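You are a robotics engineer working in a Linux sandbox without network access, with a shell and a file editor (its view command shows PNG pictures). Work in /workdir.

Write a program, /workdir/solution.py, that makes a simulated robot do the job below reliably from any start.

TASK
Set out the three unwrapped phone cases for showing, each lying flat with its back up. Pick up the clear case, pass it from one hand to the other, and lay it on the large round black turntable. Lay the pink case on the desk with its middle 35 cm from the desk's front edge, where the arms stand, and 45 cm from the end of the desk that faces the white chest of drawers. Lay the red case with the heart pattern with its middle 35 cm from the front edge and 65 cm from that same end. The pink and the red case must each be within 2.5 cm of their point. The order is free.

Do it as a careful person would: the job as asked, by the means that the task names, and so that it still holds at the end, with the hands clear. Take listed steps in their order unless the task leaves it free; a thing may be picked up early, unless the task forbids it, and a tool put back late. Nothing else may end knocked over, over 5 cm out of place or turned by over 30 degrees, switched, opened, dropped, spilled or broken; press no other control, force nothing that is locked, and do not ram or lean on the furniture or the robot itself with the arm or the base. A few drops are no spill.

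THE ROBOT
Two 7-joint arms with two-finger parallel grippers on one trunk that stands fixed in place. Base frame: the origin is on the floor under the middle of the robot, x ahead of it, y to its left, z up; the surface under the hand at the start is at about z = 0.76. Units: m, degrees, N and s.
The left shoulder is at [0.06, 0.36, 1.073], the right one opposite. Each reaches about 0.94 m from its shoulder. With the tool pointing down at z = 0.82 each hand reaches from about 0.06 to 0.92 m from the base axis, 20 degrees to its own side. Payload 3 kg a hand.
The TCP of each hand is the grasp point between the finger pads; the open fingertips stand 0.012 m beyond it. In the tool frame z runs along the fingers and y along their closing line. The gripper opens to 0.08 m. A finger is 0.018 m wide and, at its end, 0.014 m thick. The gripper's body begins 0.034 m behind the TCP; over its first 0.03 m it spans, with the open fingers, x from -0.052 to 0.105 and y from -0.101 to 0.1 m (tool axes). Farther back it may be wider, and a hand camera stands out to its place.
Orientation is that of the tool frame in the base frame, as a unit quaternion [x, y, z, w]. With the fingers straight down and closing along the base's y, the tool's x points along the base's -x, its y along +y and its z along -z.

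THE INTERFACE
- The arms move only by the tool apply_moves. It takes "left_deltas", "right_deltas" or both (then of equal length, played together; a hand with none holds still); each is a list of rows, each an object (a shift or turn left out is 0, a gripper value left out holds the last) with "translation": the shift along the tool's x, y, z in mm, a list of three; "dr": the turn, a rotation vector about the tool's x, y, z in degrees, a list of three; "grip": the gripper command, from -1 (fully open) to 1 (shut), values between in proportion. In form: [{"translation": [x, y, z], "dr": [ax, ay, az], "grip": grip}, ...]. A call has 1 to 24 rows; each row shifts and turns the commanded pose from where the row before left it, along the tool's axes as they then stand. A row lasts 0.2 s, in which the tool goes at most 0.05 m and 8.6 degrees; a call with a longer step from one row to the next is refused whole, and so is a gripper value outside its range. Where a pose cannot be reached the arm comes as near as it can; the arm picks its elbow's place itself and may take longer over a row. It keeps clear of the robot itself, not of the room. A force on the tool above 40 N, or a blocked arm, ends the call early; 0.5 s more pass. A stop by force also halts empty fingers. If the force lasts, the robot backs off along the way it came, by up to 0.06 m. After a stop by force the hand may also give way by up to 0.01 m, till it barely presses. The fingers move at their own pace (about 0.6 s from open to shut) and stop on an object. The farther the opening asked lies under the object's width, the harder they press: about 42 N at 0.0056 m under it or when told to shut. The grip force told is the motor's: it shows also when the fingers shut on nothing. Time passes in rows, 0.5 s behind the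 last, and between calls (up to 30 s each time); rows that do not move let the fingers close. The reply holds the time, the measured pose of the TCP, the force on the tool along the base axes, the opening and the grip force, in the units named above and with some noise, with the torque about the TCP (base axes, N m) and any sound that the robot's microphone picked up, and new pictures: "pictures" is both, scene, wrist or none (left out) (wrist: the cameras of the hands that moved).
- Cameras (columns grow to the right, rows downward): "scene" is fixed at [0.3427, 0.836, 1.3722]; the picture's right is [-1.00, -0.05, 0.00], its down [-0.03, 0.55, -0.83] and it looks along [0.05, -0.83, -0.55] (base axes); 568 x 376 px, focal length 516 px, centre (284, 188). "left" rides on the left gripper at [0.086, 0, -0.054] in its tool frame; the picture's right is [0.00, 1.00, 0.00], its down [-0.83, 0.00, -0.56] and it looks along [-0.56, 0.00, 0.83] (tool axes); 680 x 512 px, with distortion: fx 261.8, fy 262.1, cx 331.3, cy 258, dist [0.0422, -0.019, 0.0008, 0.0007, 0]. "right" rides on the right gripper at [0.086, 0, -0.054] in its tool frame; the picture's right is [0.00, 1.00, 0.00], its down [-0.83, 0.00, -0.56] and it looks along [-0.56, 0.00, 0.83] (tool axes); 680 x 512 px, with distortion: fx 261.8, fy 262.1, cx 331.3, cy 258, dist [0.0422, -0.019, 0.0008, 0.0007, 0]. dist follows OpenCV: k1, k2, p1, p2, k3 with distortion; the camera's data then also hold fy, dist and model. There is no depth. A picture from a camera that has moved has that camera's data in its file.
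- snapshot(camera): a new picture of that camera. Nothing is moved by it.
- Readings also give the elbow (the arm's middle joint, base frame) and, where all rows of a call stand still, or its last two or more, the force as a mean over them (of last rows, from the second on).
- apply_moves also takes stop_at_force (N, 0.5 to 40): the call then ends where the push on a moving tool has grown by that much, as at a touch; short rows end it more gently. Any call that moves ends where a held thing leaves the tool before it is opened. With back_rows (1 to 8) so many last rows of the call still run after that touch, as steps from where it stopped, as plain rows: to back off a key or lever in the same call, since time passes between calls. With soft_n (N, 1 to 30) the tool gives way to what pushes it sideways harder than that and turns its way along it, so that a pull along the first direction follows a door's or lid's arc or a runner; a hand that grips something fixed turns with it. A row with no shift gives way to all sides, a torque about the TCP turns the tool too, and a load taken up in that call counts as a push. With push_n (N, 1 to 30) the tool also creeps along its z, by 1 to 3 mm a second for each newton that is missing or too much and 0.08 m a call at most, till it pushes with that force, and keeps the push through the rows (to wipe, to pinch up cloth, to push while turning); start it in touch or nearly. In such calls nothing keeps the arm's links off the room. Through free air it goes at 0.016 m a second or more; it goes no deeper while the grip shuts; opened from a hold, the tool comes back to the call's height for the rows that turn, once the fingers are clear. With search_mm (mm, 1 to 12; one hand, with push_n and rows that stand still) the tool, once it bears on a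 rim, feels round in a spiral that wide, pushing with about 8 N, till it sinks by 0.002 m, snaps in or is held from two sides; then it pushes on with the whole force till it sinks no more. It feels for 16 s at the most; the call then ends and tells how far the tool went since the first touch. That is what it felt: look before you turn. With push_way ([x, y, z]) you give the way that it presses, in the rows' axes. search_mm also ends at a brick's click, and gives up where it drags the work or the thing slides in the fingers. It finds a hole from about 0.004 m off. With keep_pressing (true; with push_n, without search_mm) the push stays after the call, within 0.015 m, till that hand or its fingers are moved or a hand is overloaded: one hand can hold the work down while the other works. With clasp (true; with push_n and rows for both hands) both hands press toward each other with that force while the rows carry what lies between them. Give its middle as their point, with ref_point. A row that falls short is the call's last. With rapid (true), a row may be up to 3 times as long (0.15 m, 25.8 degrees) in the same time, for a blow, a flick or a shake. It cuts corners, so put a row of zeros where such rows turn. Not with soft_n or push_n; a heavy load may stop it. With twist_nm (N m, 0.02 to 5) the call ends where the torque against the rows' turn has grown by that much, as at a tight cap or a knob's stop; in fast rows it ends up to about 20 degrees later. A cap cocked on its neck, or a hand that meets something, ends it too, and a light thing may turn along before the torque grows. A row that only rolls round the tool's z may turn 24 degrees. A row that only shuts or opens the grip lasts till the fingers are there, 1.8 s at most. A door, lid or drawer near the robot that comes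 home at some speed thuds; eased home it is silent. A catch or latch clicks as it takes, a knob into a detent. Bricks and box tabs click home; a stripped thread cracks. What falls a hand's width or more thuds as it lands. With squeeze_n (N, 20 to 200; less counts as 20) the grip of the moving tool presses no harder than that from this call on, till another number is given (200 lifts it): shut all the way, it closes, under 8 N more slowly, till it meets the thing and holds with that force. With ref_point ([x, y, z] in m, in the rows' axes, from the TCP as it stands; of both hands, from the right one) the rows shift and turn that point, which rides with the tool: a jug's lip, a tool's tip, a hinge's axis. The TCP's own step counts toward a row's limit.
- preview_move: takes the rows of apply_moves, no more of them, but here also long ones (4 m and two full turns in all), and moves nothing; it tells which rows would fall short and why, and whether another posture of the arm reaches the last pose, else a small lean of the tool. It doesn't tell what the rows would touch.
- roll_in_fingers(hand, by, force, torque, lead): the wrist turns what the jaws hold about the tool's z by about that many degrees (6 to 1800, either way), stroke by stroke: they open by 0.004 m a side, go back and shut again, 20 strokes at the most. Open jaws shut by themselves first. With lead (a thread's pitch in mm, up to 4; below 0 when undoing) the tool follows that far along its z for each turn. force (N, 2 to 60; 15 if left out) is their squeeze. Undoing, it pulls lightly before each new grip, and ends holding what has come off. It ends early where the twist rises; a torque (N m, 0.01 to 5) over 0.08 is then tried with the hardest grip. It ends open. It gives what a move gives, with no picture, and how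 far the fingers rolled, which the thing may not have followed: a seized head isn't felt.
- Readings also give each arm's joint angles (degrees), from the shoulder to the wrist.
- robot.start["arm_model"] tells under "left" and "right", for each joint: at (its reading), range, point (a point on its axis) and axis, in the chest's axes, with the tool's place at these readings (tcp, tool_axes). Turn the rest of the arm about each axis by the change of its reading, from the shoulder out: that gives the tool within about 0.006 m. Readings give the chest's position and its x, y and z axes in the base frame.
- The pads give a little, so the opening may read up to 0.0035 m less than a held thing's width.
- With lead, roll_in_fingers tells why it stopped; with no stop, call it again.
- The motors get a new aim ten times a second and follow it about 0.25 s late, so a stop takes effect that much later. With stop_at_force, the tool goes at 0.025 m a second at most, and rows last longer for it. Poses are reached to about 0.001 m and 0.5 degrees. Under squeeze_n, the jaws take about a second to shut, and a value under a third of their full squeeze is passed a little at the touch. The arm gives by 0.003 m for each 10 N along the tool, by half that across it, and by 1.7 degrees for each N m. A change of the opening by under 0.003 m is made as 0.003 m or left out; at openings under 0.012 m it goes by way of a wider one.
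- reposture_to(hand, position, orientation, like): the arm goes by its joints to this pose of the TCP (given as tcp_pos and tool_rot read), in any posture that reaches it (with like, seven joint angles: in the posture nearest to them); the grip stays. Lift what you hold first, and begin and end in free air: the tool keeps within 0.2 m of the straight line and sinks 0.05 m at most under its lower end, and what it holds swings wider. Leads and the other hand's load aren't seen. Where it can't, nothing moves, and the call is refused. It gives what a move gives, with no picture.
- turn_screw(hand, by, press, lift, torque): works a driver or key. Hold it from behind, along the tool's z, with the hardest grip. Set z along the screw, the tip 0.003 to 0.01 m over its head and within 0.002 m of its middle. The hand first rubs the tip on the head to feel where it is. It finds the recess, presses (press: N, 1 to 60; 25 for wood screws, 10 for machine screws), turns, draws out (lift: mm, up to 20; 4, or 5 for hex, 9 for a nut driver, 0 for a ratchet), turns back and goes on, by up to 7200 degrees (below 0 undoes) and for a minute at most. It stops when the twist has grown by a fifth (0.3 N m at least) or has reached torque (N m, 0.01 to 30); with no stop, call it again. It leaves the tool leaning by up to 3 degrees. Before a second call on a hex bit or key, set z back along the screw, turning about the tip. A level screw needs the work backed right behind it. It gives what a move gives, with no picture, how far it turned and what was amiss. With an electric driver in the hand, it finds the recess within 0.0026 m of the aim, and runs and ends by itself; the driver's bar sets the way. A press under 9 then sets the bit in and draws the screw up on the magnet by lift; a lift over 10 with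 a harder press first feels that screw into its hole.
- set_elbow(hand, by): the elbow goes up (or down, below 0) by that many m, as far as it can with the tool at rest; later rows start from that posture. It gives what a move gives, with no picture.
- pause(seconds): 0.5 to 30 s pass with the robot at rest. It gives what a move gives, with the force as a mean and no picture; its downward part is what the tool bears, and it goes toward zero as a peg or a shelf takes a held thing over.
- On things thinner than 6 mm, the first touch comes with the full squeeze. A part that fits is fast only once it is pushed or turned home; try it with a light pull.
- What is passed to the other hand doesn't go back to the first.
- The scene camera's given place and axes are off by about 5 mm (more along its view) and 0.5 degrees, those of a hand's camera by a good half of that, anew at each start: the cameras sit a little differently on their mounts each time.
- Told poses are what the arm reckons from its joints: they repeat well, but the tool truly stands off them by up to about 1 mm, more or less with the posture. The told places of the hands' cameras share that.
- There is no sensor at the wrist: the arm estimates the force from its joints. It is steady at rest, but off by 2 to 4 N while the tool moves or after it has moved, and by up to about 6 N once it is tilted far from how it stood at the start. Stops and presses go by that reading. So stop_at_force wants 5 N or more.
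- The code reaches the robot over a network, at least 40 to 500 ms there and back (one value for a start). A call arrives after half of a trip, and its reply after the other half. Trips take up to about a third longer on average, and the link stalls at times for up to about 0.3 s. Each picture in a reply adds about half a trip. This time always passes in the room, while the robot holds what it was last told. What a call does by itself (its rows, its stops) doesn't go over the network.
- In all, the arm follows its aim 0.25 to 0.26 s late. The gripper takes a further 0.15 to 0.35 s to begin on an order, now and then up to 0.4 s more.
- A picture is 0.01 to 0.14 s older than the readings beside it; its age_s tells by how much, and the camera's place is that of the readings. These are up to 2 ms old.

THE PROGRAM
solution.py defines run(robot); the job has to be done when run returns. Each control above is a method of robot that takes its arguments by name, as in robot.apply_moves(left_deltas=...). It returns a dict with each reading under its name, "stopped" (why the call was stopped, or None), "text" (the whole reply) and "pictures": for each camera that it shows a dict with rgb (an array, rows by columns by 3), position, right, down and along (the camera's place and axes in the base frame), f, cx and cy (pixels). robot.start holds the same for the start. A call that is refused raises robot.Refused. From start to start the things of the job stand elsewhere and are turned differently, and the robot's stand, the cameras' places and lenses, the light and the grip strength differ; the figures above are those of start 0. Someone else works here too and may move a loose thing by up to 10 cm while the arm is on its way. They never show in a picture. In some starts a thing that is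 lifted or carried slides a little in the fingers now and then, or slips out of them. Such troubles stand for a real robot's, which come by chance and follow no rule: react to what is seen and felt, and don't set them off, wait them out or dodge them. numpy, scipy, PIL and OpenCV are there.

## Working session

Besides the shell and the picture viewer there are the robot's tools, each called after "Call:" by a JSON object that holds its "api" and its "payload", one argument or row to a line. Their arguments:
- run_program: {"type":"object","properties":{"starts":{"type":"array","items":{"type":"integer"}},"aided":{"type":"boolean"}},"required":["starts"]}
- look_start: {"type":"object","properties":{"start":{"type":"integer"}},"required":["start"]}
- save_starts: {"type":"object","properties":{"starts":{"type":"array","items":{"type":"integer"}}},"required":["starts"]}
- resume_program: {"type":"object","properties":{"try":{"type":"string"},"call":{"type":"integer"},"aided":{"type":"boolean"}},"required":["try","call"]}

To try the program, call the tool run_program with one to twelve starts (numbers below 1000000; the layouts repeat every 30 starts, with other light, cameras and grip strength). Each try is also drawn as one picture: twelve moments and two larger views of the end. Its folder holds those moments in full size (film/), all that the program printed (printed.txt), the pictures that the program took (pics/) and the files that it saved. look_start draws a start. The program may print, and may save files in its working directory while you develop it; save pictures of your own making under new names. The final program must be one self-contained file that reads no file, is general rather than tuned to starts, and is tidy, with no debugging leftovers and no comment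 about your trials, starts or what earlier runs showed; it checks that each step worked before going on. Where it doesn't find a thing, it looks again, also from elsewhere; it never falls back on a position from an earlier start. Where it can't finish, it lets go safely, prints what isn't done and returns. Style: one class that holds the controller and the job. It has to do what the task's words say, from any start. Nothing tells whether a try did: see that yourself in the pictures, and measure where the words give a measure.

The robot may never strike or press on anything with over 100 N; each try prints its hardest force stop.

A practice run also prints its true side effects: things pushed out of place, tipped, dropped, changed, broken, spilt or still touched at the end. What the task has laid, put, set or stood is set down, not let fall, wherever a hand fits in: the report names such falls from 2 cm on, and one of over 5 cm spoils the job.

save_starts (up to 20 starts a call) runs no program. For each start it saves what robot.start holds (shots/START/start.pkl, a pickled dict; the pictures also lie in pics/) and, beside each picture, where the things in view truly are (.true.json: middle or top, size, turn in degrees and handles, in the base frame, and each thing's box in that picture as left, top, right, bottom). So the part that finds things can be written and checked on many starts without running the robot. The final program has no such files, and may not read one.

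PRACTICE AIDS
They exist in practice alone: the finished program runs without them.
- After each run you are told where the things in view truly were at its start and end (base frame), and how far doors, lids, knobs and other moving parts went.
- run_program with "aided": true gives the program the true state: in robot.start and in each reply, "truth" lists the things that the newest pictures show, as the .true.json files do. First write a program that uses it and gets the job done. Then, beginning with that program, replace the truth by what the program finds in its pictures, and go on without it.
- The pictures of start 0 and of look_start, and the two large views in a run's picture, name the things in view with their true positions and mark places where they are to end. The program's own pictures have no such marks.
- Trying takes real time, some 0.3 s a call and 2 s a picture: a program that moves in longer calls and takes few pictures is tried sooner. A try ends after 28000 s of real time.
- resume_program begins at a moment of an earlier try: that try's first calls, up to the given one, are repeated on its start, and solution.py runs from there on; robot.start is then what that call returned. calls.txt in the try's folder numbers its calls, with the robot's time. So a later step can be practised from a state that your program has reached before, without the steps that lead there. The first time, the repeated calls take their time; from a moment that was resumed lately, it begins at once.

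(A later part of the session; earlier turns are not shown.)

View /workdir/dev/m_scene0.png

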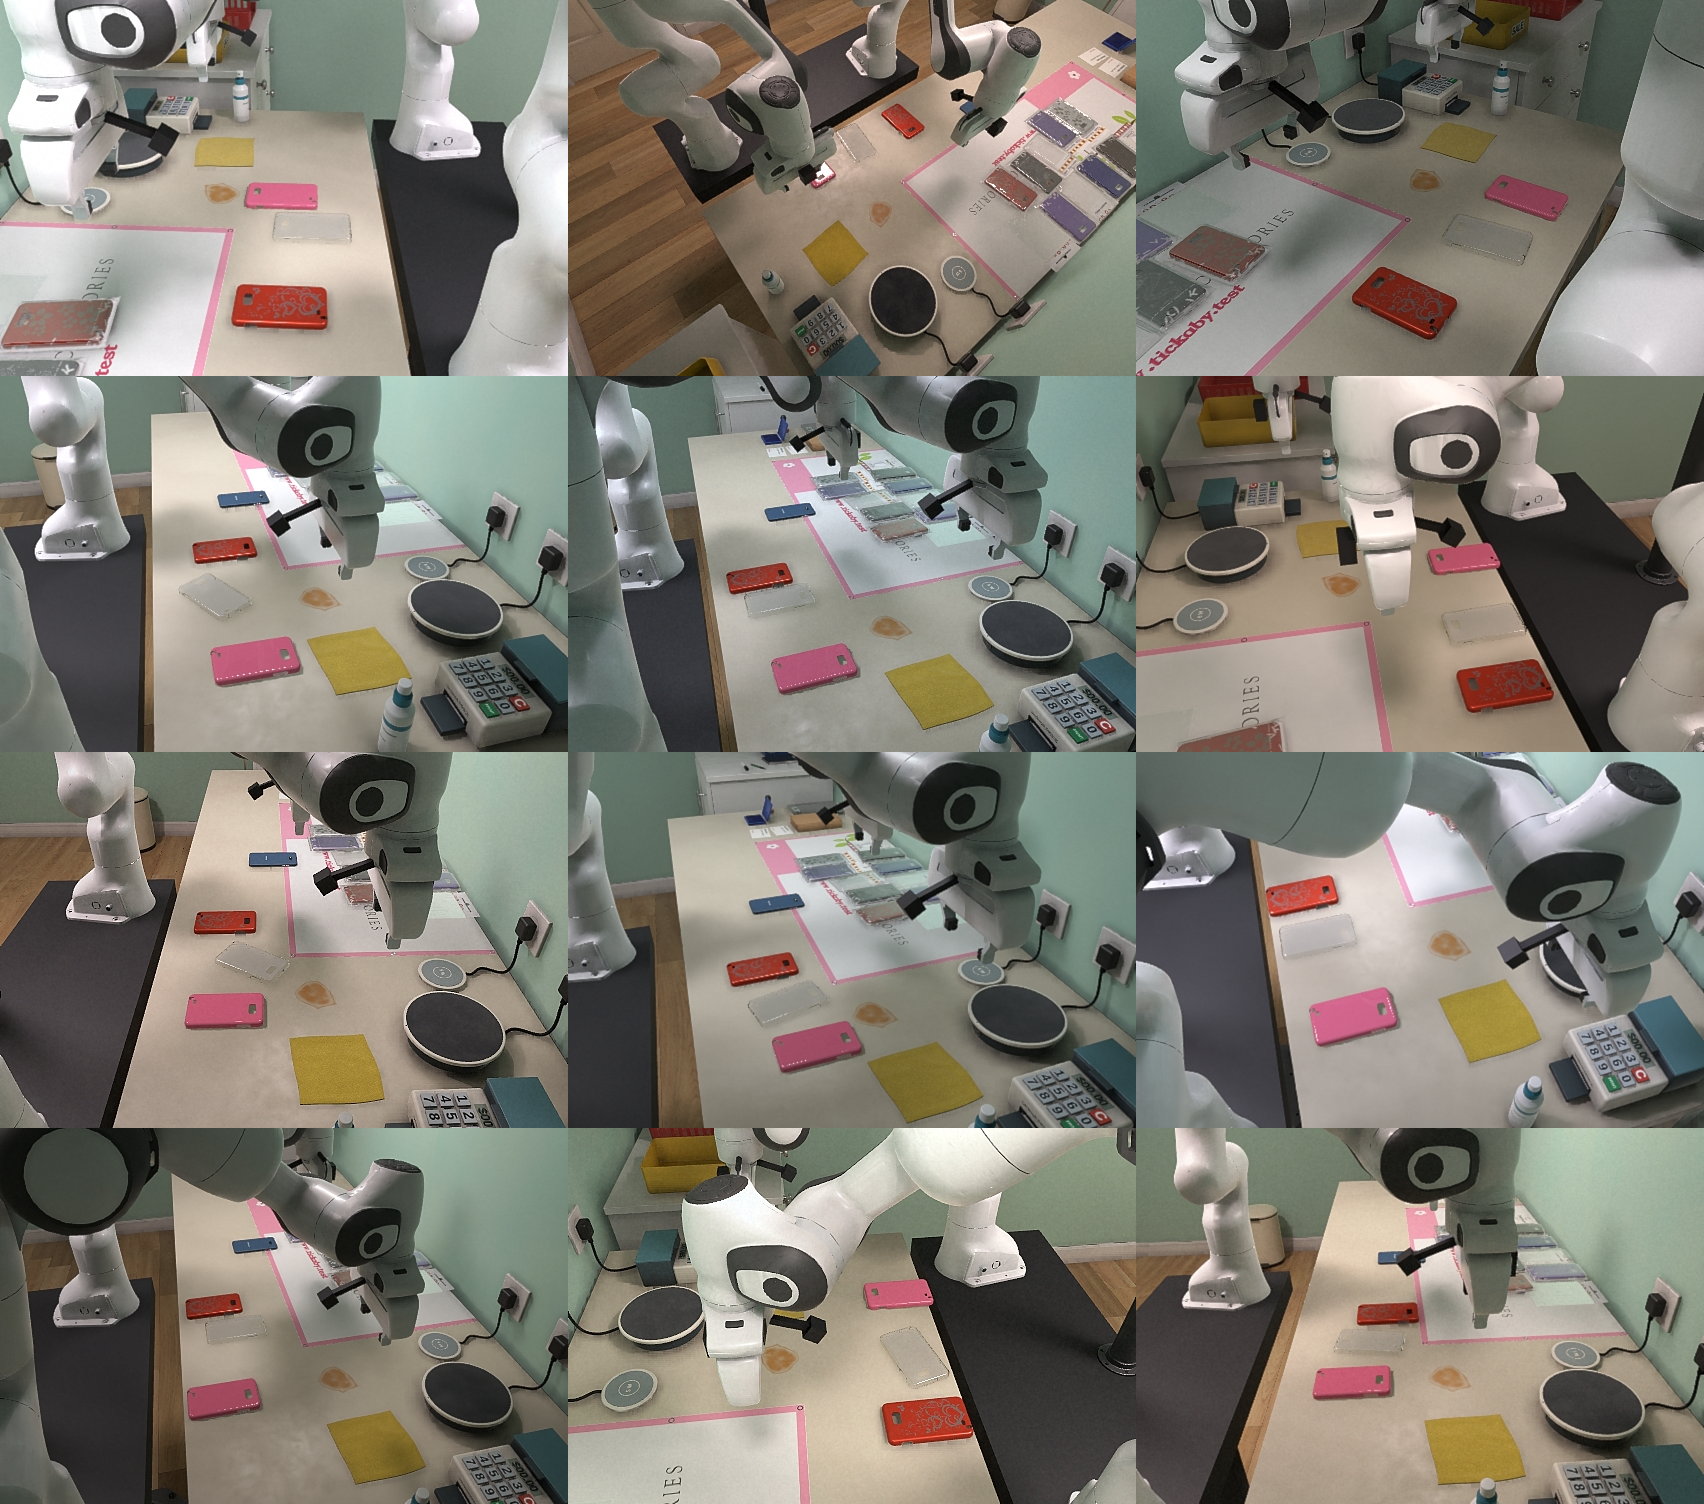

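View /workdir/dev/m_scene1.png

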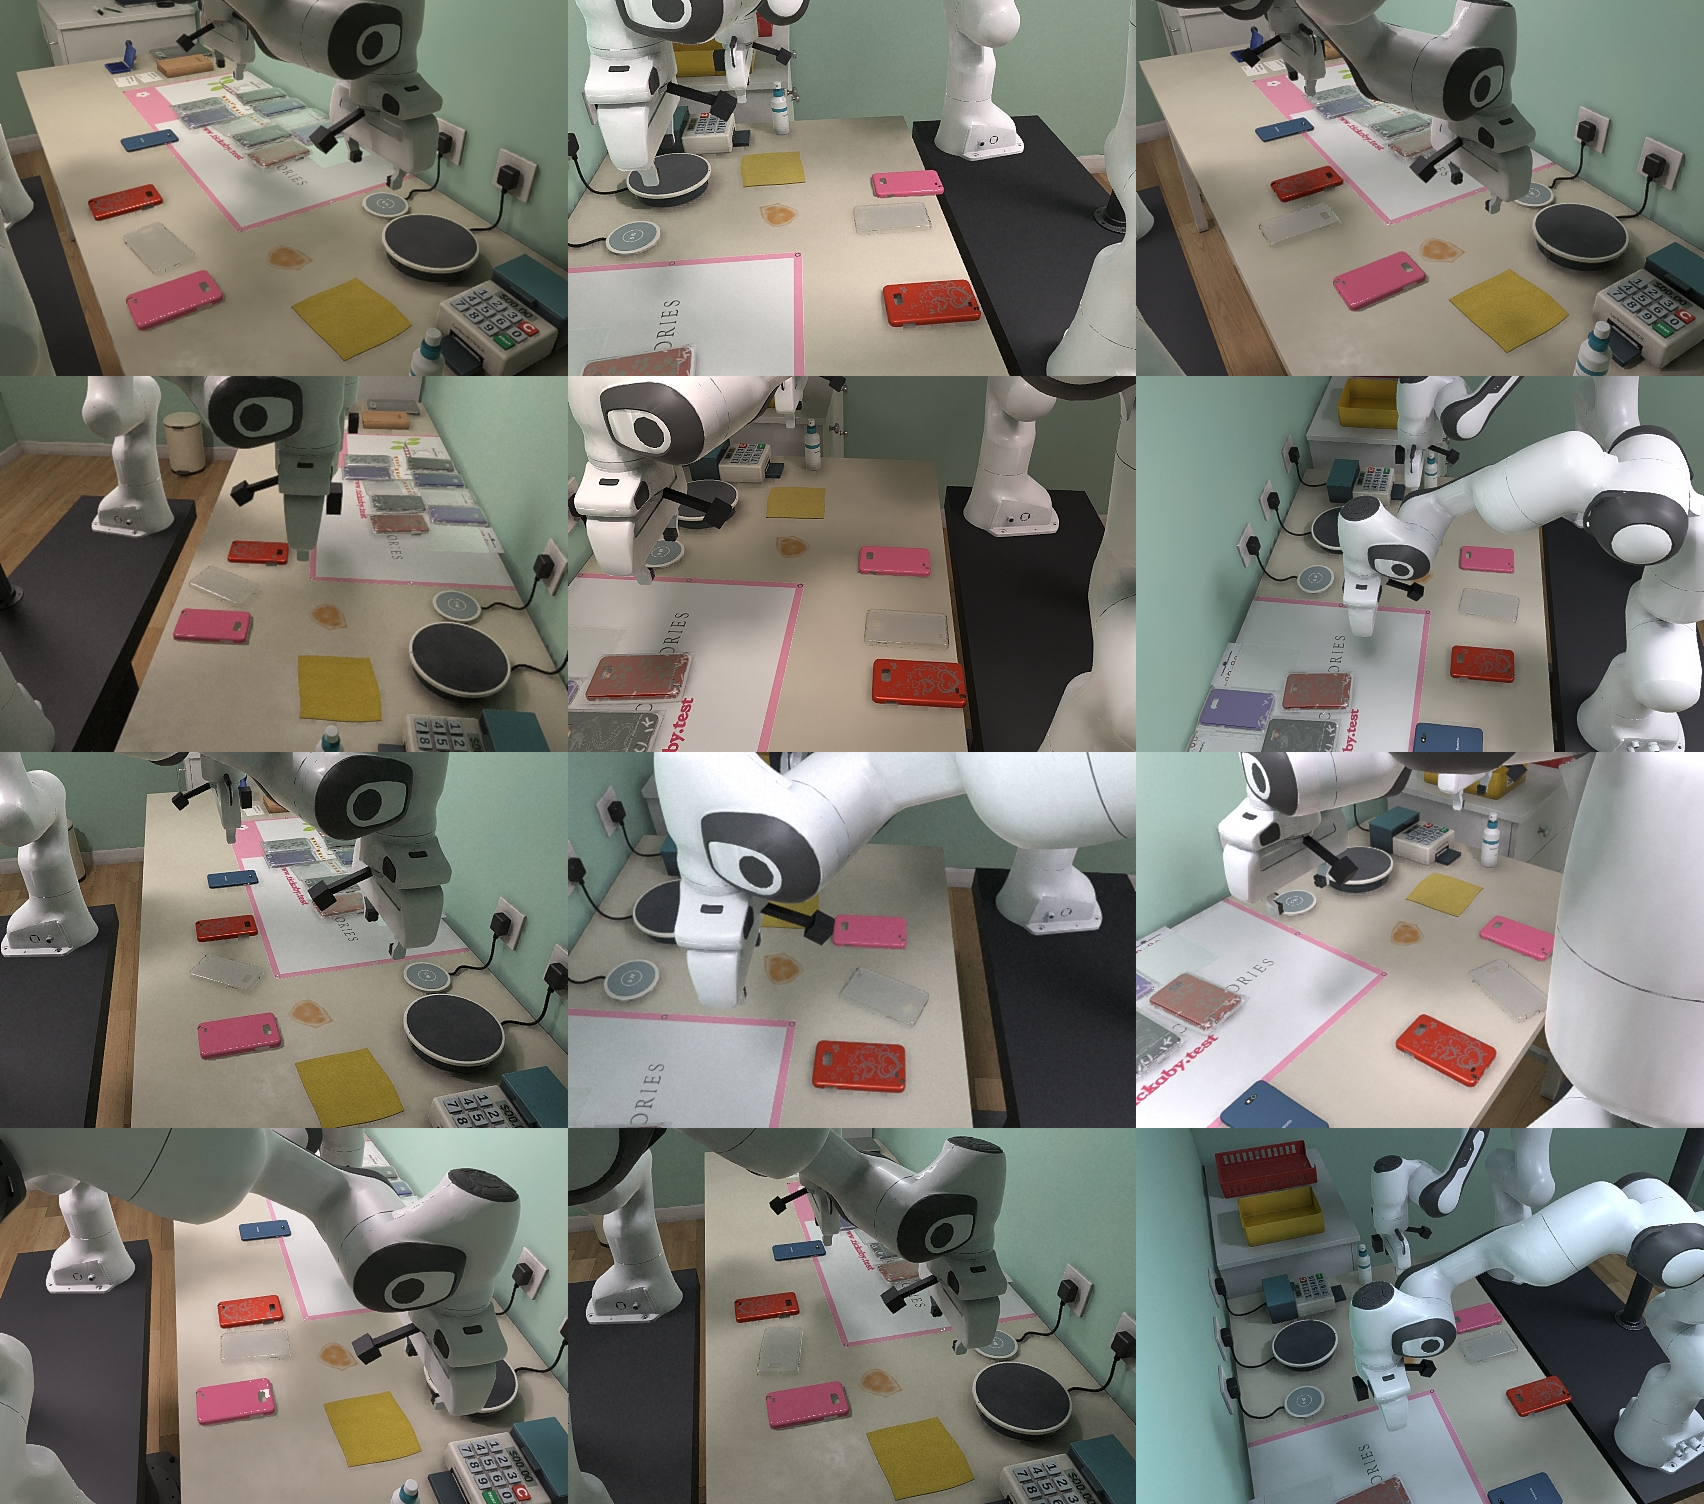

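```bash
cd /workdir; cat > dev/lib.py <<'E'
import numpy as np, cv2, json
from scipy.spatial.transform import Rotation as Rot
from PIL import Image
def Rdown(yaw=0.0,pitch=0.0):
    """tool pointing down, closing along y; turned by yaw about base z; pitch: lean about tool y"""
    R0=np.array([[-1,0,0],[0,1,0],[0,0,-1.]])
    return Rot.from_euler('z',yaw,degrees=True).as_matrix()@R0@Rot.from_euler('y',pitch,degrees=True).as_matrix()
class Ctl:
    def __init__(s,robot):
        s.r=robot; s.last=robot.start; s.n=0
    def pose(s,h):
        return np.array(s.last[h+'_tcp_pos'],float),Rot.from_quat(s.last[h+'_tool_rot']).as_matrix()
    def rows(s,h,p,R,step=0.04,ang=8,n=None):
        p0,R0=s.pose(h)
        p=np.array(p,float)
        rv=Rot.from_matrix(R0.T@R).as_rotvec()
        if n is None: n=int(max(1,np.ceil(np.linalg.norm(p-p0)/step),np.ceil(np.degrees(np.linalg.norm(rv))/ang)))
        out=[];Rc=R0
        for i in range(n):
            out.append({'translation':list(map(float,Rc.T@(p-p0)/n*1000)),'dr':list(map(float,np.degrees(rv)/n))})
            Rc=Rc@Rot.from_rotvec(rv/n).as_matrix()
        return out
    def move(s,h,p,R=None,grip=None,step=0.04,ang=8,**kw):
        if R is None: R=s.pose(h)[1]
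        rows=s.rows(h,p,R,step,ang)
        if grip is not None: rows[0]['grip']=grip
        for i in range(0,len(rows),24):
            s.last=s.r.apply_moves(**{h+'_deltas':rows[i:i+24]},**kw)
            if s.last['stopped']: print('stopped',s.last['stopped']); break
        pp,RR=s.pose(h)
        print(h,'at',pp.round(4),'err',((pp-p)*1000).round(1),round(np.degrees(Rot.from_matrix(RR.T@R).magnitude()),1),'F',s.last[h+'_ft_force'],'q',s.last[h+'_joint angles'])
        return s.last
    def grip(s,h,g,**kw):
        s.last=s.r.apply_moves(**{h+'_deltas':[{'grip':g}]},**kw)
        print(h,'width',s.last[h+'_gripper_width'],s.last[h+'_grasp_force'],s.last[h+'_ft_force'])
        return s.last
    def snap(s,cam):
        r=s.r.snapshot(camera=cam)
        return r
def truth(r,name):
    for t in r['truth']:
        if t['name']==name: return t
E
cat > dev/e1.py <<'E'
def run(robot):
    c=Ctl(robot)
    print(robot.start['truth'][0])
    cl=np.array(truth(robot.start,'clear argyle phone case')['centre'])
    pk=np.array(truth(robot.start,'pink argyle phone case')['centre'])
    rd=np.array(truth(robot.start,'red heart phone case')['centre'])
    # camera looking straight down: lean tool
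    def campose(target,h,pitch):
        R=Rdown(0,pitch)
        cam=np.array([0.086,0,-0.054])
        return np.array([target[0],target[1],h])-R@cam,R
    p,R=campose(pk,0.92,34); print(R,p)
    r=c.move('right',p,R); 
    r=c.snap('right'); print(r.keys()); print(r['text'])
    p,R=campose(cl,0.92,34)
    c.move('left',[0.5,0.4,1.05])
    r=c.move('right',p,R); c.snap('right')
    c.move('right',[0.45,-0.3,1.05],Rdown())
    p,R=campose(rd,0.92,34)
    c.move('left',p,R); c.snap('left')
    p,R=campose([0.3,0.1],1.2,34)
    c.move('left',p,R); c.snap('left')
    p,R=campose([0.3,-0.4],1.2,34)
    c.move('right',p,R); c.snap('right')
    c.snap('scene')
E
cat dev/lib.py dev/e1.py > solution.py
```

```text
(no output)
```

Call:
{"api": "run_program", "payload": {
  "starts": [0],
  "aided": true
}}

```text
start 0: the program ran to its end; ended at 21 s after 13 calls; force stops 0; side effects: none; picture: runs/004_start0/film.png
truly, at the start (base frame, m): clear argyle phone case middle [0.33, 0.045, 0.766], turned -90.0 degrees; turntable top [0.76, -0.195, 0.799], turned -90.0 degrees; pink argyle phone case middle [0.394, -0.061, 0.766], turned -90.0 degrees; right side of the desk top [0.59, -0.05, 0.76], turned -90.0 degrees; red heart phone case middle [0.379, 0.254, 0.766], turned -90.0 degrees; desk middle [0.571, 0.45, 0.38], turned -90.0 degrees; microfibre cloth middle [0.544, -0.252, 0.761], its own corners [[0.468, -0.186, 0.761], [0.479, -0.324, 0.761], [0.616, -0.317, 0.761], [0.605, -0.18, 0.761]], 100% lying open; spray pump middle [0.525, -0.435, 0.891], slid to -0.0 (shut 0.0, open 0.006); printer 7 key middle [0.666, -0.358, 0.813], slid to -0.0 (shut 0.0, open 0.002); turntable power key middle [0.682, -0.195, 0.776], slid to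 -0.0 (shut 0.0, open 0.002); printer 4 key middle [0.691, -0.358, 0.813], slid to -0.0 (shut 0.0, open 0.002); printer 8 key middle [0.666, -0.386, 0.813], slid to -0.0 (shut 0.0, open 0.002); printer 1 key middle [0.716, -0.358, 0.813], slid to -0.0 (shut 0.0, open 0.002); printer 5 key middle [0.691, -0.386, 0.813], slid to -0.0 (shut 0.0, open 0.002); screen cleaner spray middle [0.525, -0.435, 0.819], turned -90.0 degrees; printer 9 key middle [0.666, -0.414, 0.813], slid to -0.0 (shut 0.0, open 0.002)
truly, at the end (base frame, m): clear argyle phone case middle [0.33, 0.045, 0.766], turned -90.0 degrees; turntable top [0.76, -0.195, 0.799], turned -90.0 degrees; pink argyle phone case middle [0.394, -0.061, 0.766], turned -90.0 degrees; right side of the desk top [0.59, -0.05, 0.76], turned -90.0 degrees; red heart phone case middle [0.379, 0.254, 0.766], turned -90.0 degrees; desk middle [0.571, 0.45, 0.38], turned -90.0 degrees; spray pump middle [0.525, -0.435, 0.891], slid to -0.0 (shut 0.0, open 0.006); screen cleaner spray middle [0.525, -0.435, 0.819], turned -90.0 degrees; microfibre cloth middle [0.544, -0.252, 0.761], its own corners [[0.468, -0.186, 0.761], [0.479, -0.324, 0.761], [0.616, -0.317, 0.761], [0.605, -0.18, 0.761]], 100% lying open; printer 9 key middle [0.666, -0.414, 0.813], slid to -0.0 (shut 0.0, open 0.002); printer 8 key middle [0.666, -0.386, 0.813], slid to -0.0 (shut 0.0, open 0.002); printer print key middle [0.666, -0.442, 0.813], slid to -0.0 (shut 0.0, open 0.002); printer 7 key middle [0.666, -0.358, 0.813], slid to -0.0 (shut 0.0, open 0.002)
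truly, parts that move: spray pump slides from 0 (shut) to 6 (open) mm: -0 at the start, -0 to -0 on the way, -0 at the end; printer 7 key slides from 0 (shut) to 2 (open) mm: -0 at the start, -0 to -0 on the way, -0 at the end; turntable power key slides from 0 (shut) to 2 (open) mm: -0 at the start, -0 to -0 on the way, -0 at the end; printer 4 key slides from 0 (shut) to 2 (open) mm: -0 at the start, -0 to -0 on the way, -0 at the end; printer 8 key slides from 0 (shut) to 2 (open) mm: -0 at the start, -0 to -0 on the way, -0 at the end; printer 1 key slides from 0 (shut) to 2 (open) mm: -0 at the start, -0 to -0 on the way, -0 at the end; printer 5 key slides from 0 (shut) to 2 (open) mm: -0 at the start, -0 to -0 on the way, -0 at the end; printer 9 key slides from 0 (shut) to 2 (open) mm: -0 at the start, -0 to -0 on the way, -0 at the end
{'name': 'clear argyle phone case', 'centre': [0.33, 0.045, 0.766], 'size': [0.086, 0.149, 0.012], 'yaw': -90.0, 'tilt': 0, 'foot_top_z': [0.76, 0.772]}
[[-0.82903757  0.         -0.5591929 ]
 [ 0.          1.          0.        ]
 [ 0.5591929   0.         -0.82903757]] [ 0.43510081 -0.061       0.82714138]
right at [ 0.4348 -0.0605  0.8275] err [-0.3  0.5  0.4] 0.3 F [-1.1, -1.0, 2.3] q [18.5, 27.9, 14.5, 119.0, 12.4, 63.7, 24.5]
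dict_keys(['stopped', 'text', 'taken', 'truth', 'pictures'])
taken
left at [0.5  0.4  1.05] err [0. 0. 0.] 0.2 F [0.5, -0.6, 0.6] q [0.9, -17.1, -5.9, 140.3, -1.9, 56.5, -3.8]
right at [0.3715 0.045  0.8267] err [ 0.4  0.  -0.4] 0.3 F [-1.0, 0.4, 0.9] q [26.5, 30.7, 19.5, 116.4, 15.8, 60.3, 34.7]
right at [ 0.4496 -0.2992  1.0493] err [-0.4  0.8 -0.7] 0.3 F [-0.7, 0.6, -0.2] q [6.8, -25.7, 2.0, 148.3, 1.0, 57.1, 8.3]
left at [0.4199 0.2541 0.8269] err [-0.2  0.1 -0.2] 0.1 F [0.0, 1.4, 1.3] q [9.4, 16.4, 3.8, 136.9, 7.4, 60.3, 7.8]
left at [0.3403 0.101  1.1083] err [-0.8  1.   1.2] 0.3 F [-0.6, 1.9, 1.3] q [18.4, -13.3, 13.4, 126.1, 19.7, 96.5, 27.8]
right at [ 0.3413 -0.4011  1.1076] err [ 0.2 -1.1  0.5] 0.2 F [-0.4, 1.4, 2.5] q [1.4, -25.5, -6.3, 137.1, -4.7, 102.3, -3.2]
```

```bash
cd /workdir; ls -R runs/004_start0; cat runs/004_start0/calls.txt
```

```text
runs/004_start0:
calls.txt
film
film.png
pics
printed.txt
solution.py

runs/004_start0/film:
00_0s.png
01_0s.png
02_6s.png
03_6s.png
04_13s.png
05_13s.png
06_19s.png
07_19s.png
08_20s.png
09_20s.png
10_21s.png
11_21s.png

runs/004_start0/pics:
000_left.json
000_left.png
000_right.json
000_right.png
000_scene.json
000_scene.png
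002_right.json
002_right.png
006_right.json
006_right.png
010_left.json
010_left.png
012_left.json
012_left.png
015_right.json
015_right.png
016_scene.json
016_scene.png
1 2.2 s apply_moves
2 2.6 s snapshot
3 4.5 s apply_moves
4 6.3 s apply_moves
5 6.7 s snapshot
6 10.8 s apply_moves
7 13.1 s apply_moves
8 13.5 s snapshot
9 16.5 s apply_moves
10 16.9 s snapshot
11 19.2 s apply_moves
12 19.6 s snapshot
13 20.3 s snapshot
```

```bash
cd /workdir; cat > dev/mont.py <<'E'
import sys
from PIL import Image
out=sys.argv[1]; cols=int(sys.argv[2]); sc=float(sys.argv[3]); fs=sys.argv[4:]
ims=[Image.open(f).convert('RGB') for f in fs]
ims=[i.resize((int(i.width*sc),int(i.height*sc)),Image.LANCZOS) for i in ims]
W=max(i.width for i in ims);H=max(i.height for i in ims)
M=Image.new('RGB',(W*cols,H*((len(ims)+cols-1)//cols)))
for k,i in enumerate(ims): M.paste(i,((k%cols)*W,(k//cols)*H))
M.save(out)
E
cd runs/004_start0/pics; python3 /workdir/dev/mont.py /workdir/dev/o.png 2 1.2 002_right.png 006_right.png 010_left.png 012_left.png 015_right.png 016_scene.png
```

```text
(no output)
```

View /workdir/dev/o.png

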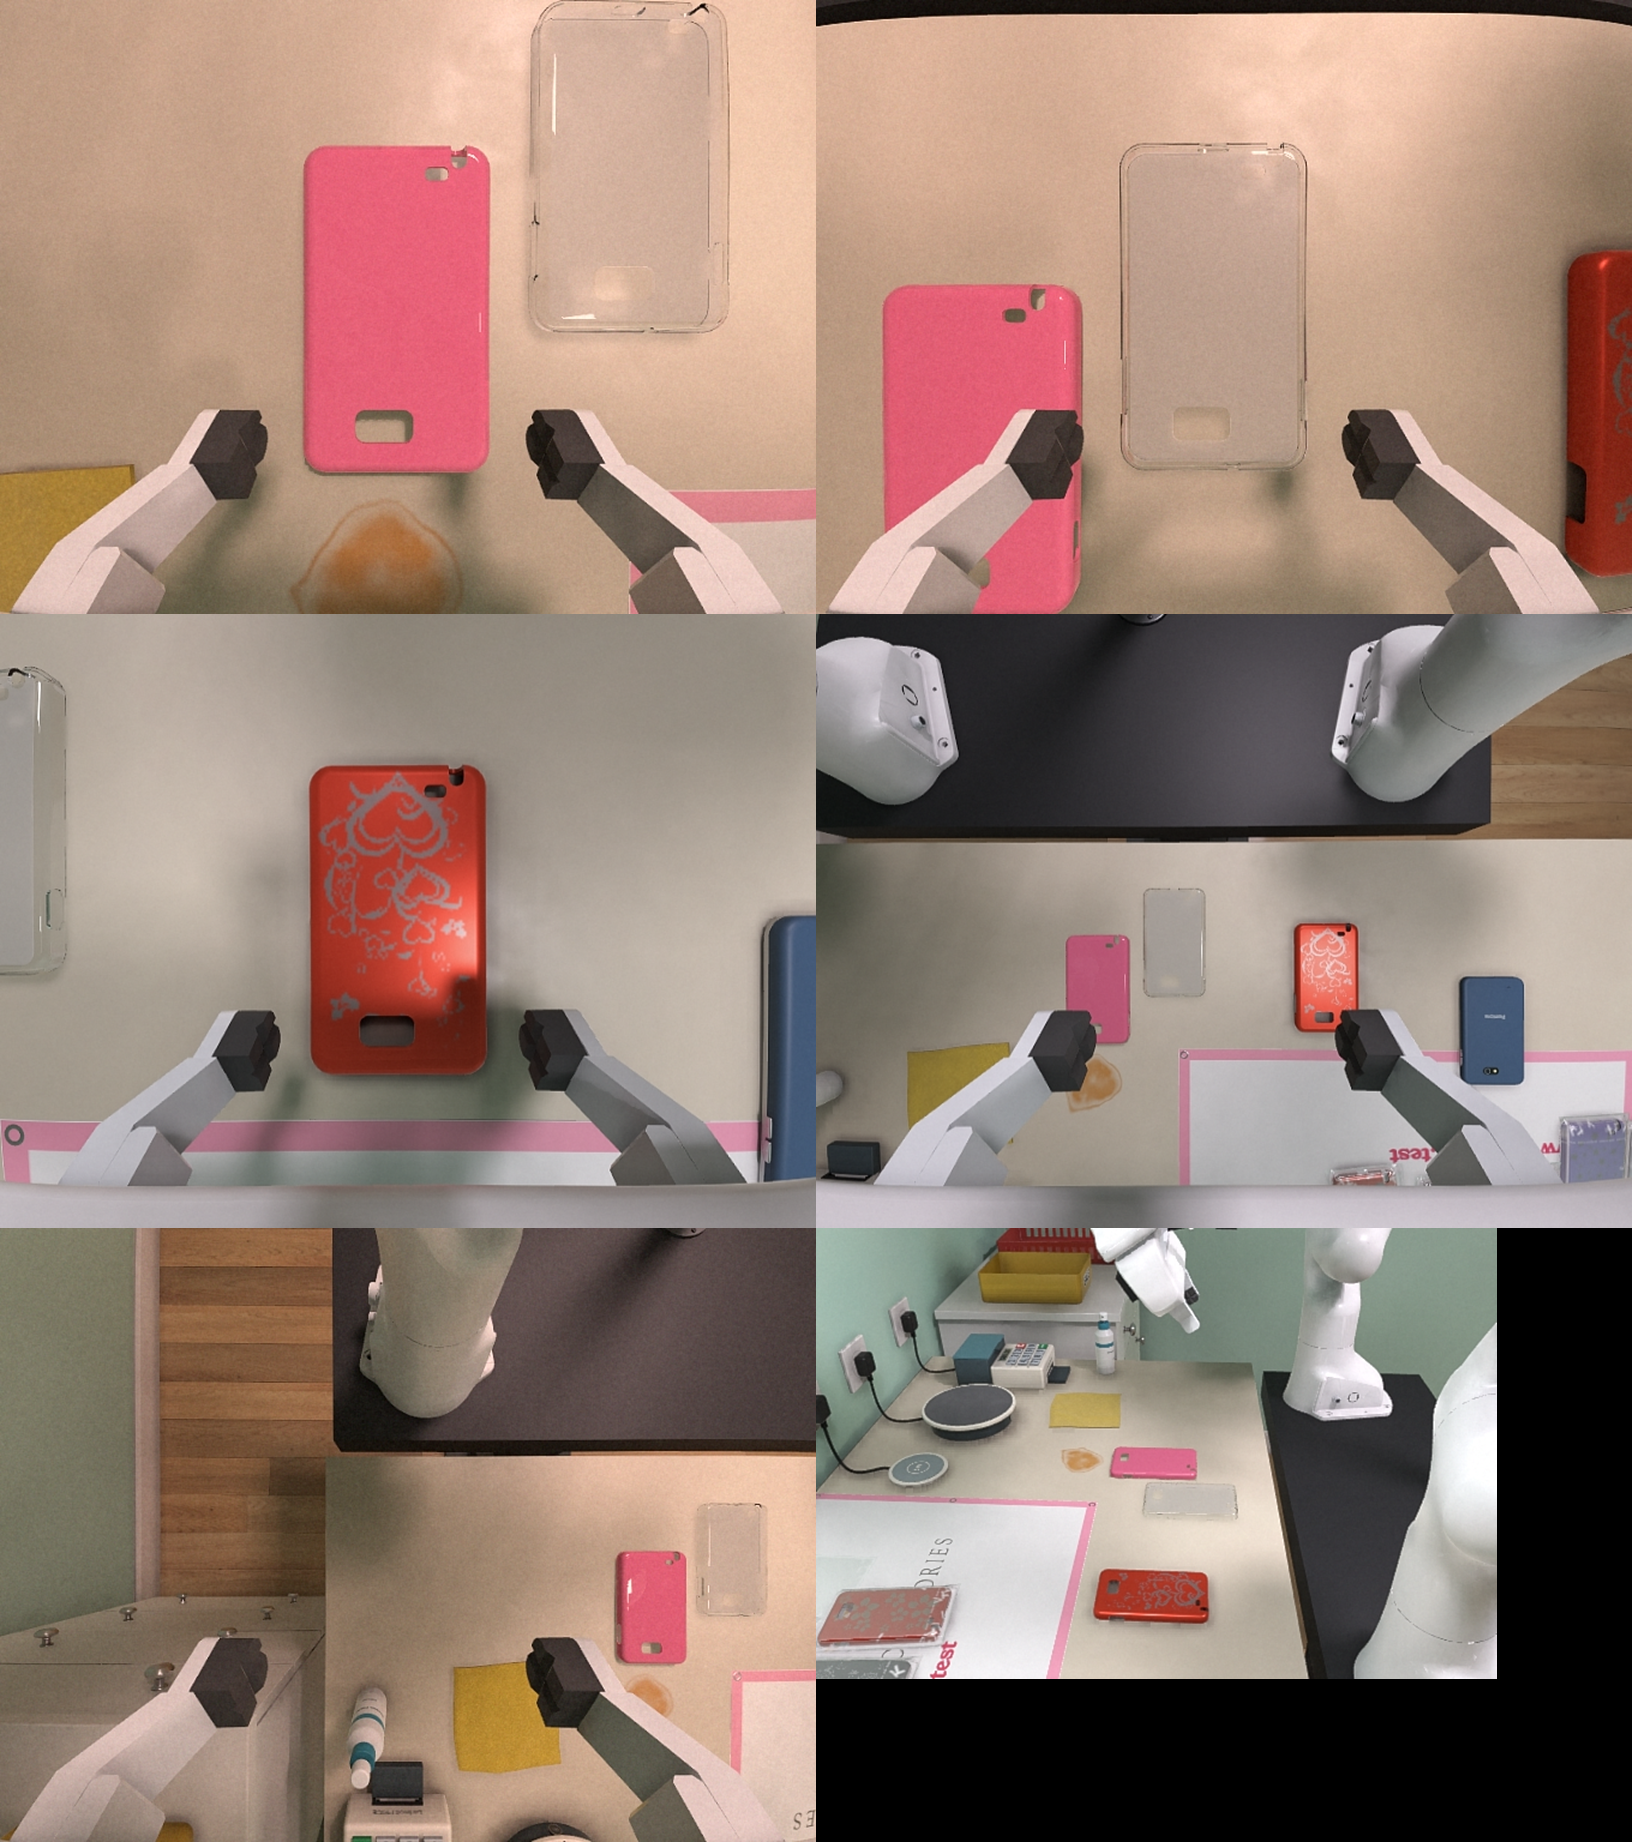

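```bash
cd /workdir; cat > dev/e2.py <<'E'
def run(robot):
    c=Ctl(robot)
    pk=np.array(truth(robot.start,'pink argyle phone case')['centre'])
    def probe(name,xy,R,tip,z0=0.80,z1=0.755,h='right'):
        # tip: point in the tool frame
        off=R@np.array(tip)
        c.move(h,np.array([xy[0],xy[1],z0])-off,R)
        c.move(h,np.array([xy[0],xy[1],z1])-off,R,step=0.002,stop_at_force=6)
        p,RR=c.pose(h)
        print('#####',name,(p+RR@np.array(tip)).round(4),c.last[h+'_ft_force'])
    def up(h='right'):
        p,R=c.pose(h); c.move(h,p+[0,0,0.03],R)
    # closing along x, tilted about tool x so that one finger is lowest
    R=Rdown(90)@Rot.from_euler('x',-25,degrees=True).as_matrix()
    tips=[np.array([0,s*0.054,0.012]) for s in (1,-1)]
    tip=min(tips,key=lambda t:(R@t)[2]); print(tip,R)
    c.move('right',[0.45,-0.1,0.9],R)
    probe('desk',[0.5,-0.12],R,tip,0.78); up()
    probe('back',pk[:2],R,tip,0.79); up()
    probe('hole',pk[:2]+[0.052,-0.006],R,tip,0.79); c.snap('right'); c.snap('scene'); up()
    c.move('left',[0.5,0.45,1.05])
    probe('mat',[0.54,0.15],R,tip,0.78); up()
E
cat dev/lib.py dev/e2.py > solution.py
```

```text
(no output)
```

Call:
{"api": "run_program", "payload": {
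  "starts": [0],
  "aided": true
}}

```text
start 0: the program ran to its end; ended at 32 s after 16 calls; force stops 0; side effects: none; picture: runs/005_start0/film.png
truly, at the start (base frame, m): clear argyle phone case middle [0.33, 0.045, 0.766], turned -90.0 degrees; turntable top [0.76, -0.195, 0.799], turned -90.0 degrees; pink argyle phone case middle [0.394, -0.061, 0.766], turned -90.0 degrees; right side of the desk top [0.59, -0.05, 0.76], turned -90.0 degrees; red heart phone case middle [0.379, 0.254, 0.766], turned -90.0 degrees; desk middle [0.571, 0.45, 0.38], turned -90.0 degrees; microfibre cloth middle [0.544, -0.252, 0.761], its own corners [[0.468, -0.186, 0.761], [0.479, -0.324, 0.761], [0.616, -0.317, 0.761], [0.605, -0.18, 0.761]], 100% lying open; spray pump middle [0.525, -0.435, 0.891], slid to -0.0 (shut 0.0, open 0.006); printer 7 key middle [0.666, -0.358, 0.813], slid to -0.0 (shut 0.0, open 0.002); turntable power key middle [0.682, -0.195, 0.776], slid to -0.0 (shut 0.0, open 0.002); printer 4 key middle [0.691, -0.358, 0.813], slid to -0.0 (shut 0.0, open 0.002); printer 8 key middle [0.666, -0.386, 0.813], slid to -0.0 (shut 0.0, open 0.002); printer 1 key middle [0.716, -0.358, 0.813], slid to -0.0 (shut 0.0, open 0.002); printer 5 key middle [0.691, -0.386, 0.813], slid to -0.0 (shut 0.0, open 0.002); screen cleaner spray middle [0.525, -0.435, 0.819], turned -90.0 degrees; printer 9 key middle [0.666, -0.414, 0.813], slid to -0.0 (shut 0.0, open 0.002)
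truly, at the end (base frame, m): clear argyle phone case middle [0.33, 0.045, 0.766], turned -90.0 degrees; turntable top [0.76, -0.195, 0.799], turned -90.0 degrees; pink argyle phone case middle [0.395, -0.061, 0.766], turned -90.0 degrees; right side of the desk top [0.59, -0.05, 0.76], turned -90.0 degrees; red heart phone case middle [0.379, 0.254, 0.766], turned -90.0 degrees; desk middle [0.571, 0.45, 0.38], turned -90.0 degrees; red flower case bag middle [0.713, 0.307, 0.767]; red flower phone case middle [0.716, 0.308, 0.767], turned -84.0 degrees; volume up key middle [0.493, 0.434, 0.764], slid to -0.0 (shut 0.0, open 0.001); volume down key middle [0.481, 0.434, 0.764], slid to -0.0 (shut 0.0, open 0.001); phone middle [0.45, 0.475, 0.765], turned -90.0 degrees; wireless charging pad middle [0.8, -0.02, 0.764], turned -90.0 degrees; purple star phone case middle [0.647, 0.617, 0.767], turned -88.0 degrees; black dragon case bag middle [0.724, 0.423, 0.766]; black dragon phone case middle [0.726, 0.423, 0.767], turned -87.0 degrees; red heart case bag middle [0.713, 0.526, 0.767]
truly, parts that move: spray pump slides from 0 (shut) to 6 (open) mm: -0 at the start, -0 to -0 on the way, -0 at the end; printer 7 key slides from 0 (shut) to 2 (open) mm: -0 at the start, -0 to -0 on the way, -0 at the end; turntable power key slides from 0 (shut) to 2 (open) mm: -0 at the start, -0 to -0 on the way, -0 at the end; printer 4 key slides from 0 (shut) to 2 (open) mm: -0 at the start, -0 to -0 on the way, -0 at the end; printer 8 key slides from 0 (shut) to 2 (open) mm: -0 at the start, -0 to -0 on the way, -0 at the end; printer 1 key slides from 0 (shut) to 2 (open) mm: -0 at the start, -0 to -0 on the way, -0 at the end; printer 5 key slides from 0 (shut) to 2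 (open) mm: -0 at the start, -0 to -0 on the way, -0 at the end; printer 9 key slides from 0 (shut) to 2 (open) mm: -0 at the start, -0 to -0 on the way, -0 at the end
4556 -0.1204  0.8137] err [-0.5 -0.4  0. ] 0.2 F [-1.8, 1.4, 1.5] q [12.9, 23.8, 14.6, 127.9, 7.0, 51.6, -68.0]
stopped stopped in row 13 (right hand): the force on the tool changed by as much as was asked; the commanded pose now lies on the row's line, as far along as the tool got
right at [ 0.4555 -0.1203  0.7939] err [-0.6 -0.3  5.2] 0.2 F [-3.6, -0.2, 1.3] q [13.2, 26.4, 14.3, 127.6, 6.3, 49.0, -67.9]
##### desk [ 0.4995 -0.1203  0.7603] [-3.6, -0.2, 1.3]
right at [ 0.4556 -0.1208  0.8232] err [ 0.1 -0.5 -0.7] 0.1 F [-0.1, 0.9, 1.9] q [12.5, 22.4, 15.0, 128.2, 7.0, 52.5, -67.9]
right at [ 0.3497 -0.0609  0.8246] err [-0.4  0.1  0.9] 0.5 F [-0.7, 1.9, 0.7] q [18.2, 16.3, 22.1, 139.5, 13.4, 45.6, -60.4]
stopped stopped in row 12 (right hand): the force on the tool changed by as much as was asked; the commanded pose now lies on the row's line, as far along as the tool got
right at [ 0.3511 -0.0601  0.8053] err [ 1.   0.9 16.6] 0.2 F [-2.8, 0.3, 2.6] q [18.3, 19.5, 21.7, 139.2, 12.9, 42.6, -60.9]
##### back [ 0.3951 -0.0601  0.7717] [-2.8, 0.3, 2.6]
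right at [ 0.3507 -0.0609  0.8348] err [-0.4 -0.8 -0.5] 0.2 F [-1.6, 0.2, -1.0] q [17.4, 14.7, 22.8, 139.7, 14.3, 46.9, -61.2]
right at [ 0.4029 -0.0667  0.8234] err [ 0.8  0.3 -0.3] 0.3 F [-1.4, 1.0, -0.2] q [16.0, 21.0, 19.7, 131.7, 10.0, 49.7, -62.3]
stopped stopped in row 13 (right hand): the force on the tool changed by as much as was asked; the commanded pose now lies on the row's line, as far along as the tool got
right at [ 0.4025 -0.0666  0.8026] err [ 0.4  0.4 13.9] 0.2 F [-2.0, 0.9, 1.1] q [16.5, 23.9, 19.2, 131.5, 9.1, 46.8, -62.0]
##### hole [ 0.4463 -0.0664  0.7688] [-2.0, 0.9, 1.1]
right at [ 0.4022 -0.0668  0.8322] err [-0.3 -0.2 -0.4] 0.2 F [-1.4, 2.0, 0.2] q [15.6, 19.6, 20.1, 132.1, 10.2, 50.5, -62.1]
left at [0.4996 0.4488 1.0495] err [-0.4 -1.2 -0.5] 0.2 F [0.0, 0.1, 0.4] q [-2.0, -15.9, -9.1, 139.1, -2.8, 56.5, -9.4]
right at [0.4962 0.1497 0.8131] err [ 0.1 -0.3 -0.6] 0.4 F [-1.2, 0.2, 1.0] q [31.2, 53.1, 19.0, 77.7, 2.3, 69.1, -45.9]
stopped stopped in row 13 (right hand): the force on the tool changed by as much as was asked; the commanded pose now lies on the row's line, as far along as the tool got
right at [0.4969 0.1494 0.7942] err [ 0.8 -0.6  5.5] 0.4 F [0.0, 1.2, 1.7] q [31.3, 54.8, 18.8, 77.6, 2.2, 67.2, -45.9]
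##### mat [0.5408 0.149  0.7606] [0.0, 1.2, 1.7]
right at [0.4957 0.1495 0.8232] err [-1.2  0.1 -1. ] 0.2 F [-2.0, 1.4, -0.3] q [30.7, 51.6, 19.4, 79.0, 2.6, 68.9, -45.4]
```

```bash
cd /workdir; ls runs runs/005_start0/pics; cd runs/005_start0/pics; python3 /workdir/dev/mont.py /workdir/dev/o.png 2 1.2 $(ls *.png | grep -v ^000)
```

```text
runs:
002_start1
004_start0
005_start0

runs/005_start0/pics:
000_left.json
000_left.png
000_right.json
000_right.png
000_scene.json
000_scene.png
013_right.json
013_right.png
014_scene.json
014_scene.png
```

View /workdir/dev/o.png

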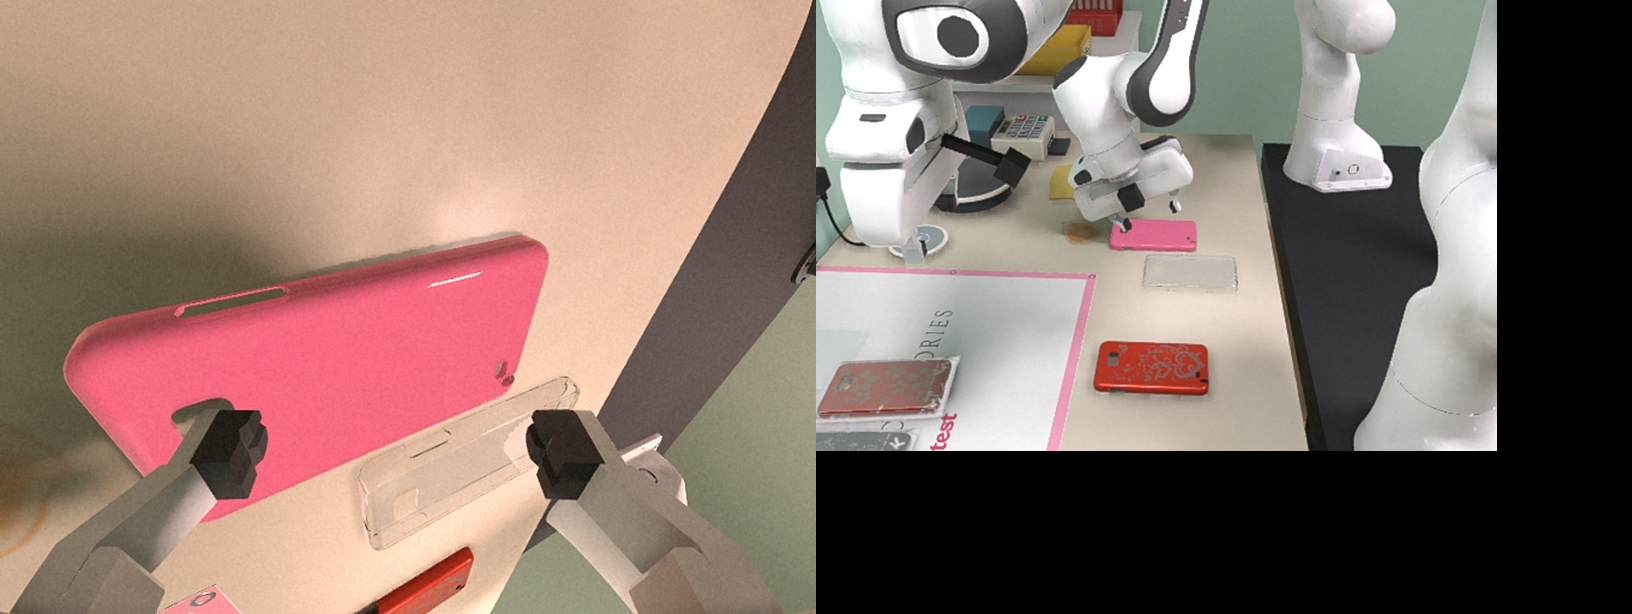

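```bash
cd /workdir; cat > dev/e3.py <<'E'
def run(robot):
    c=Ctl(robot)
    name='pink argyle phone case'
    pk=np.array(truth(robot.start,name)['centre'])
    h='right'
    R=Rdown(90)
    w=0.026
    c.move(h,[0.45,-0.1,0.88],R,grip=1-2*w/0.08)
    c.grip(h,1-2*w/0.08)
    w=c.last[h+'_gripper_width']
    def tr():
        t=truth(c.snap('scene'),name); print('   TRUE',t['centre'],t['yaw'],t['tilt'],t['foot_top_z']); return np.array(t['centre'])
    for dx,dy in [(0,0),(0.002,0),(-0.002,0),(0.004,0),(-0.004,0),(0,0)]:
        xy=pk[:2]+[0.052+dx+0.007+w/2,-0.006+dy]
        c.move(h,[xy[0],xy[1],0.792],R)
        c.move(h,[xy[0],xy[1],0.770],R,step=0.002,stop_at_force=6)
        print('#####',dx,dy,'tip z',round(c.pose(h)[0][2]-0.012,4))
        c.snap(h)
        pk=tr()
        if dx==0 and 'second' in dir(): break
        second=1
        c.move(h,[xy[0],xy[1],0.795],R)
    p,_=c.pose(h)
    c.grip(h,1)
    c.snap(h); tr()
    c.move(h,p+[0,0,0.1],R,step=0.015)
    c.snap(h); tr()
    print(c.last['text'])
E
cat dev/lib.py dev/e3.py > solution.py
```

```text
(no output)
```

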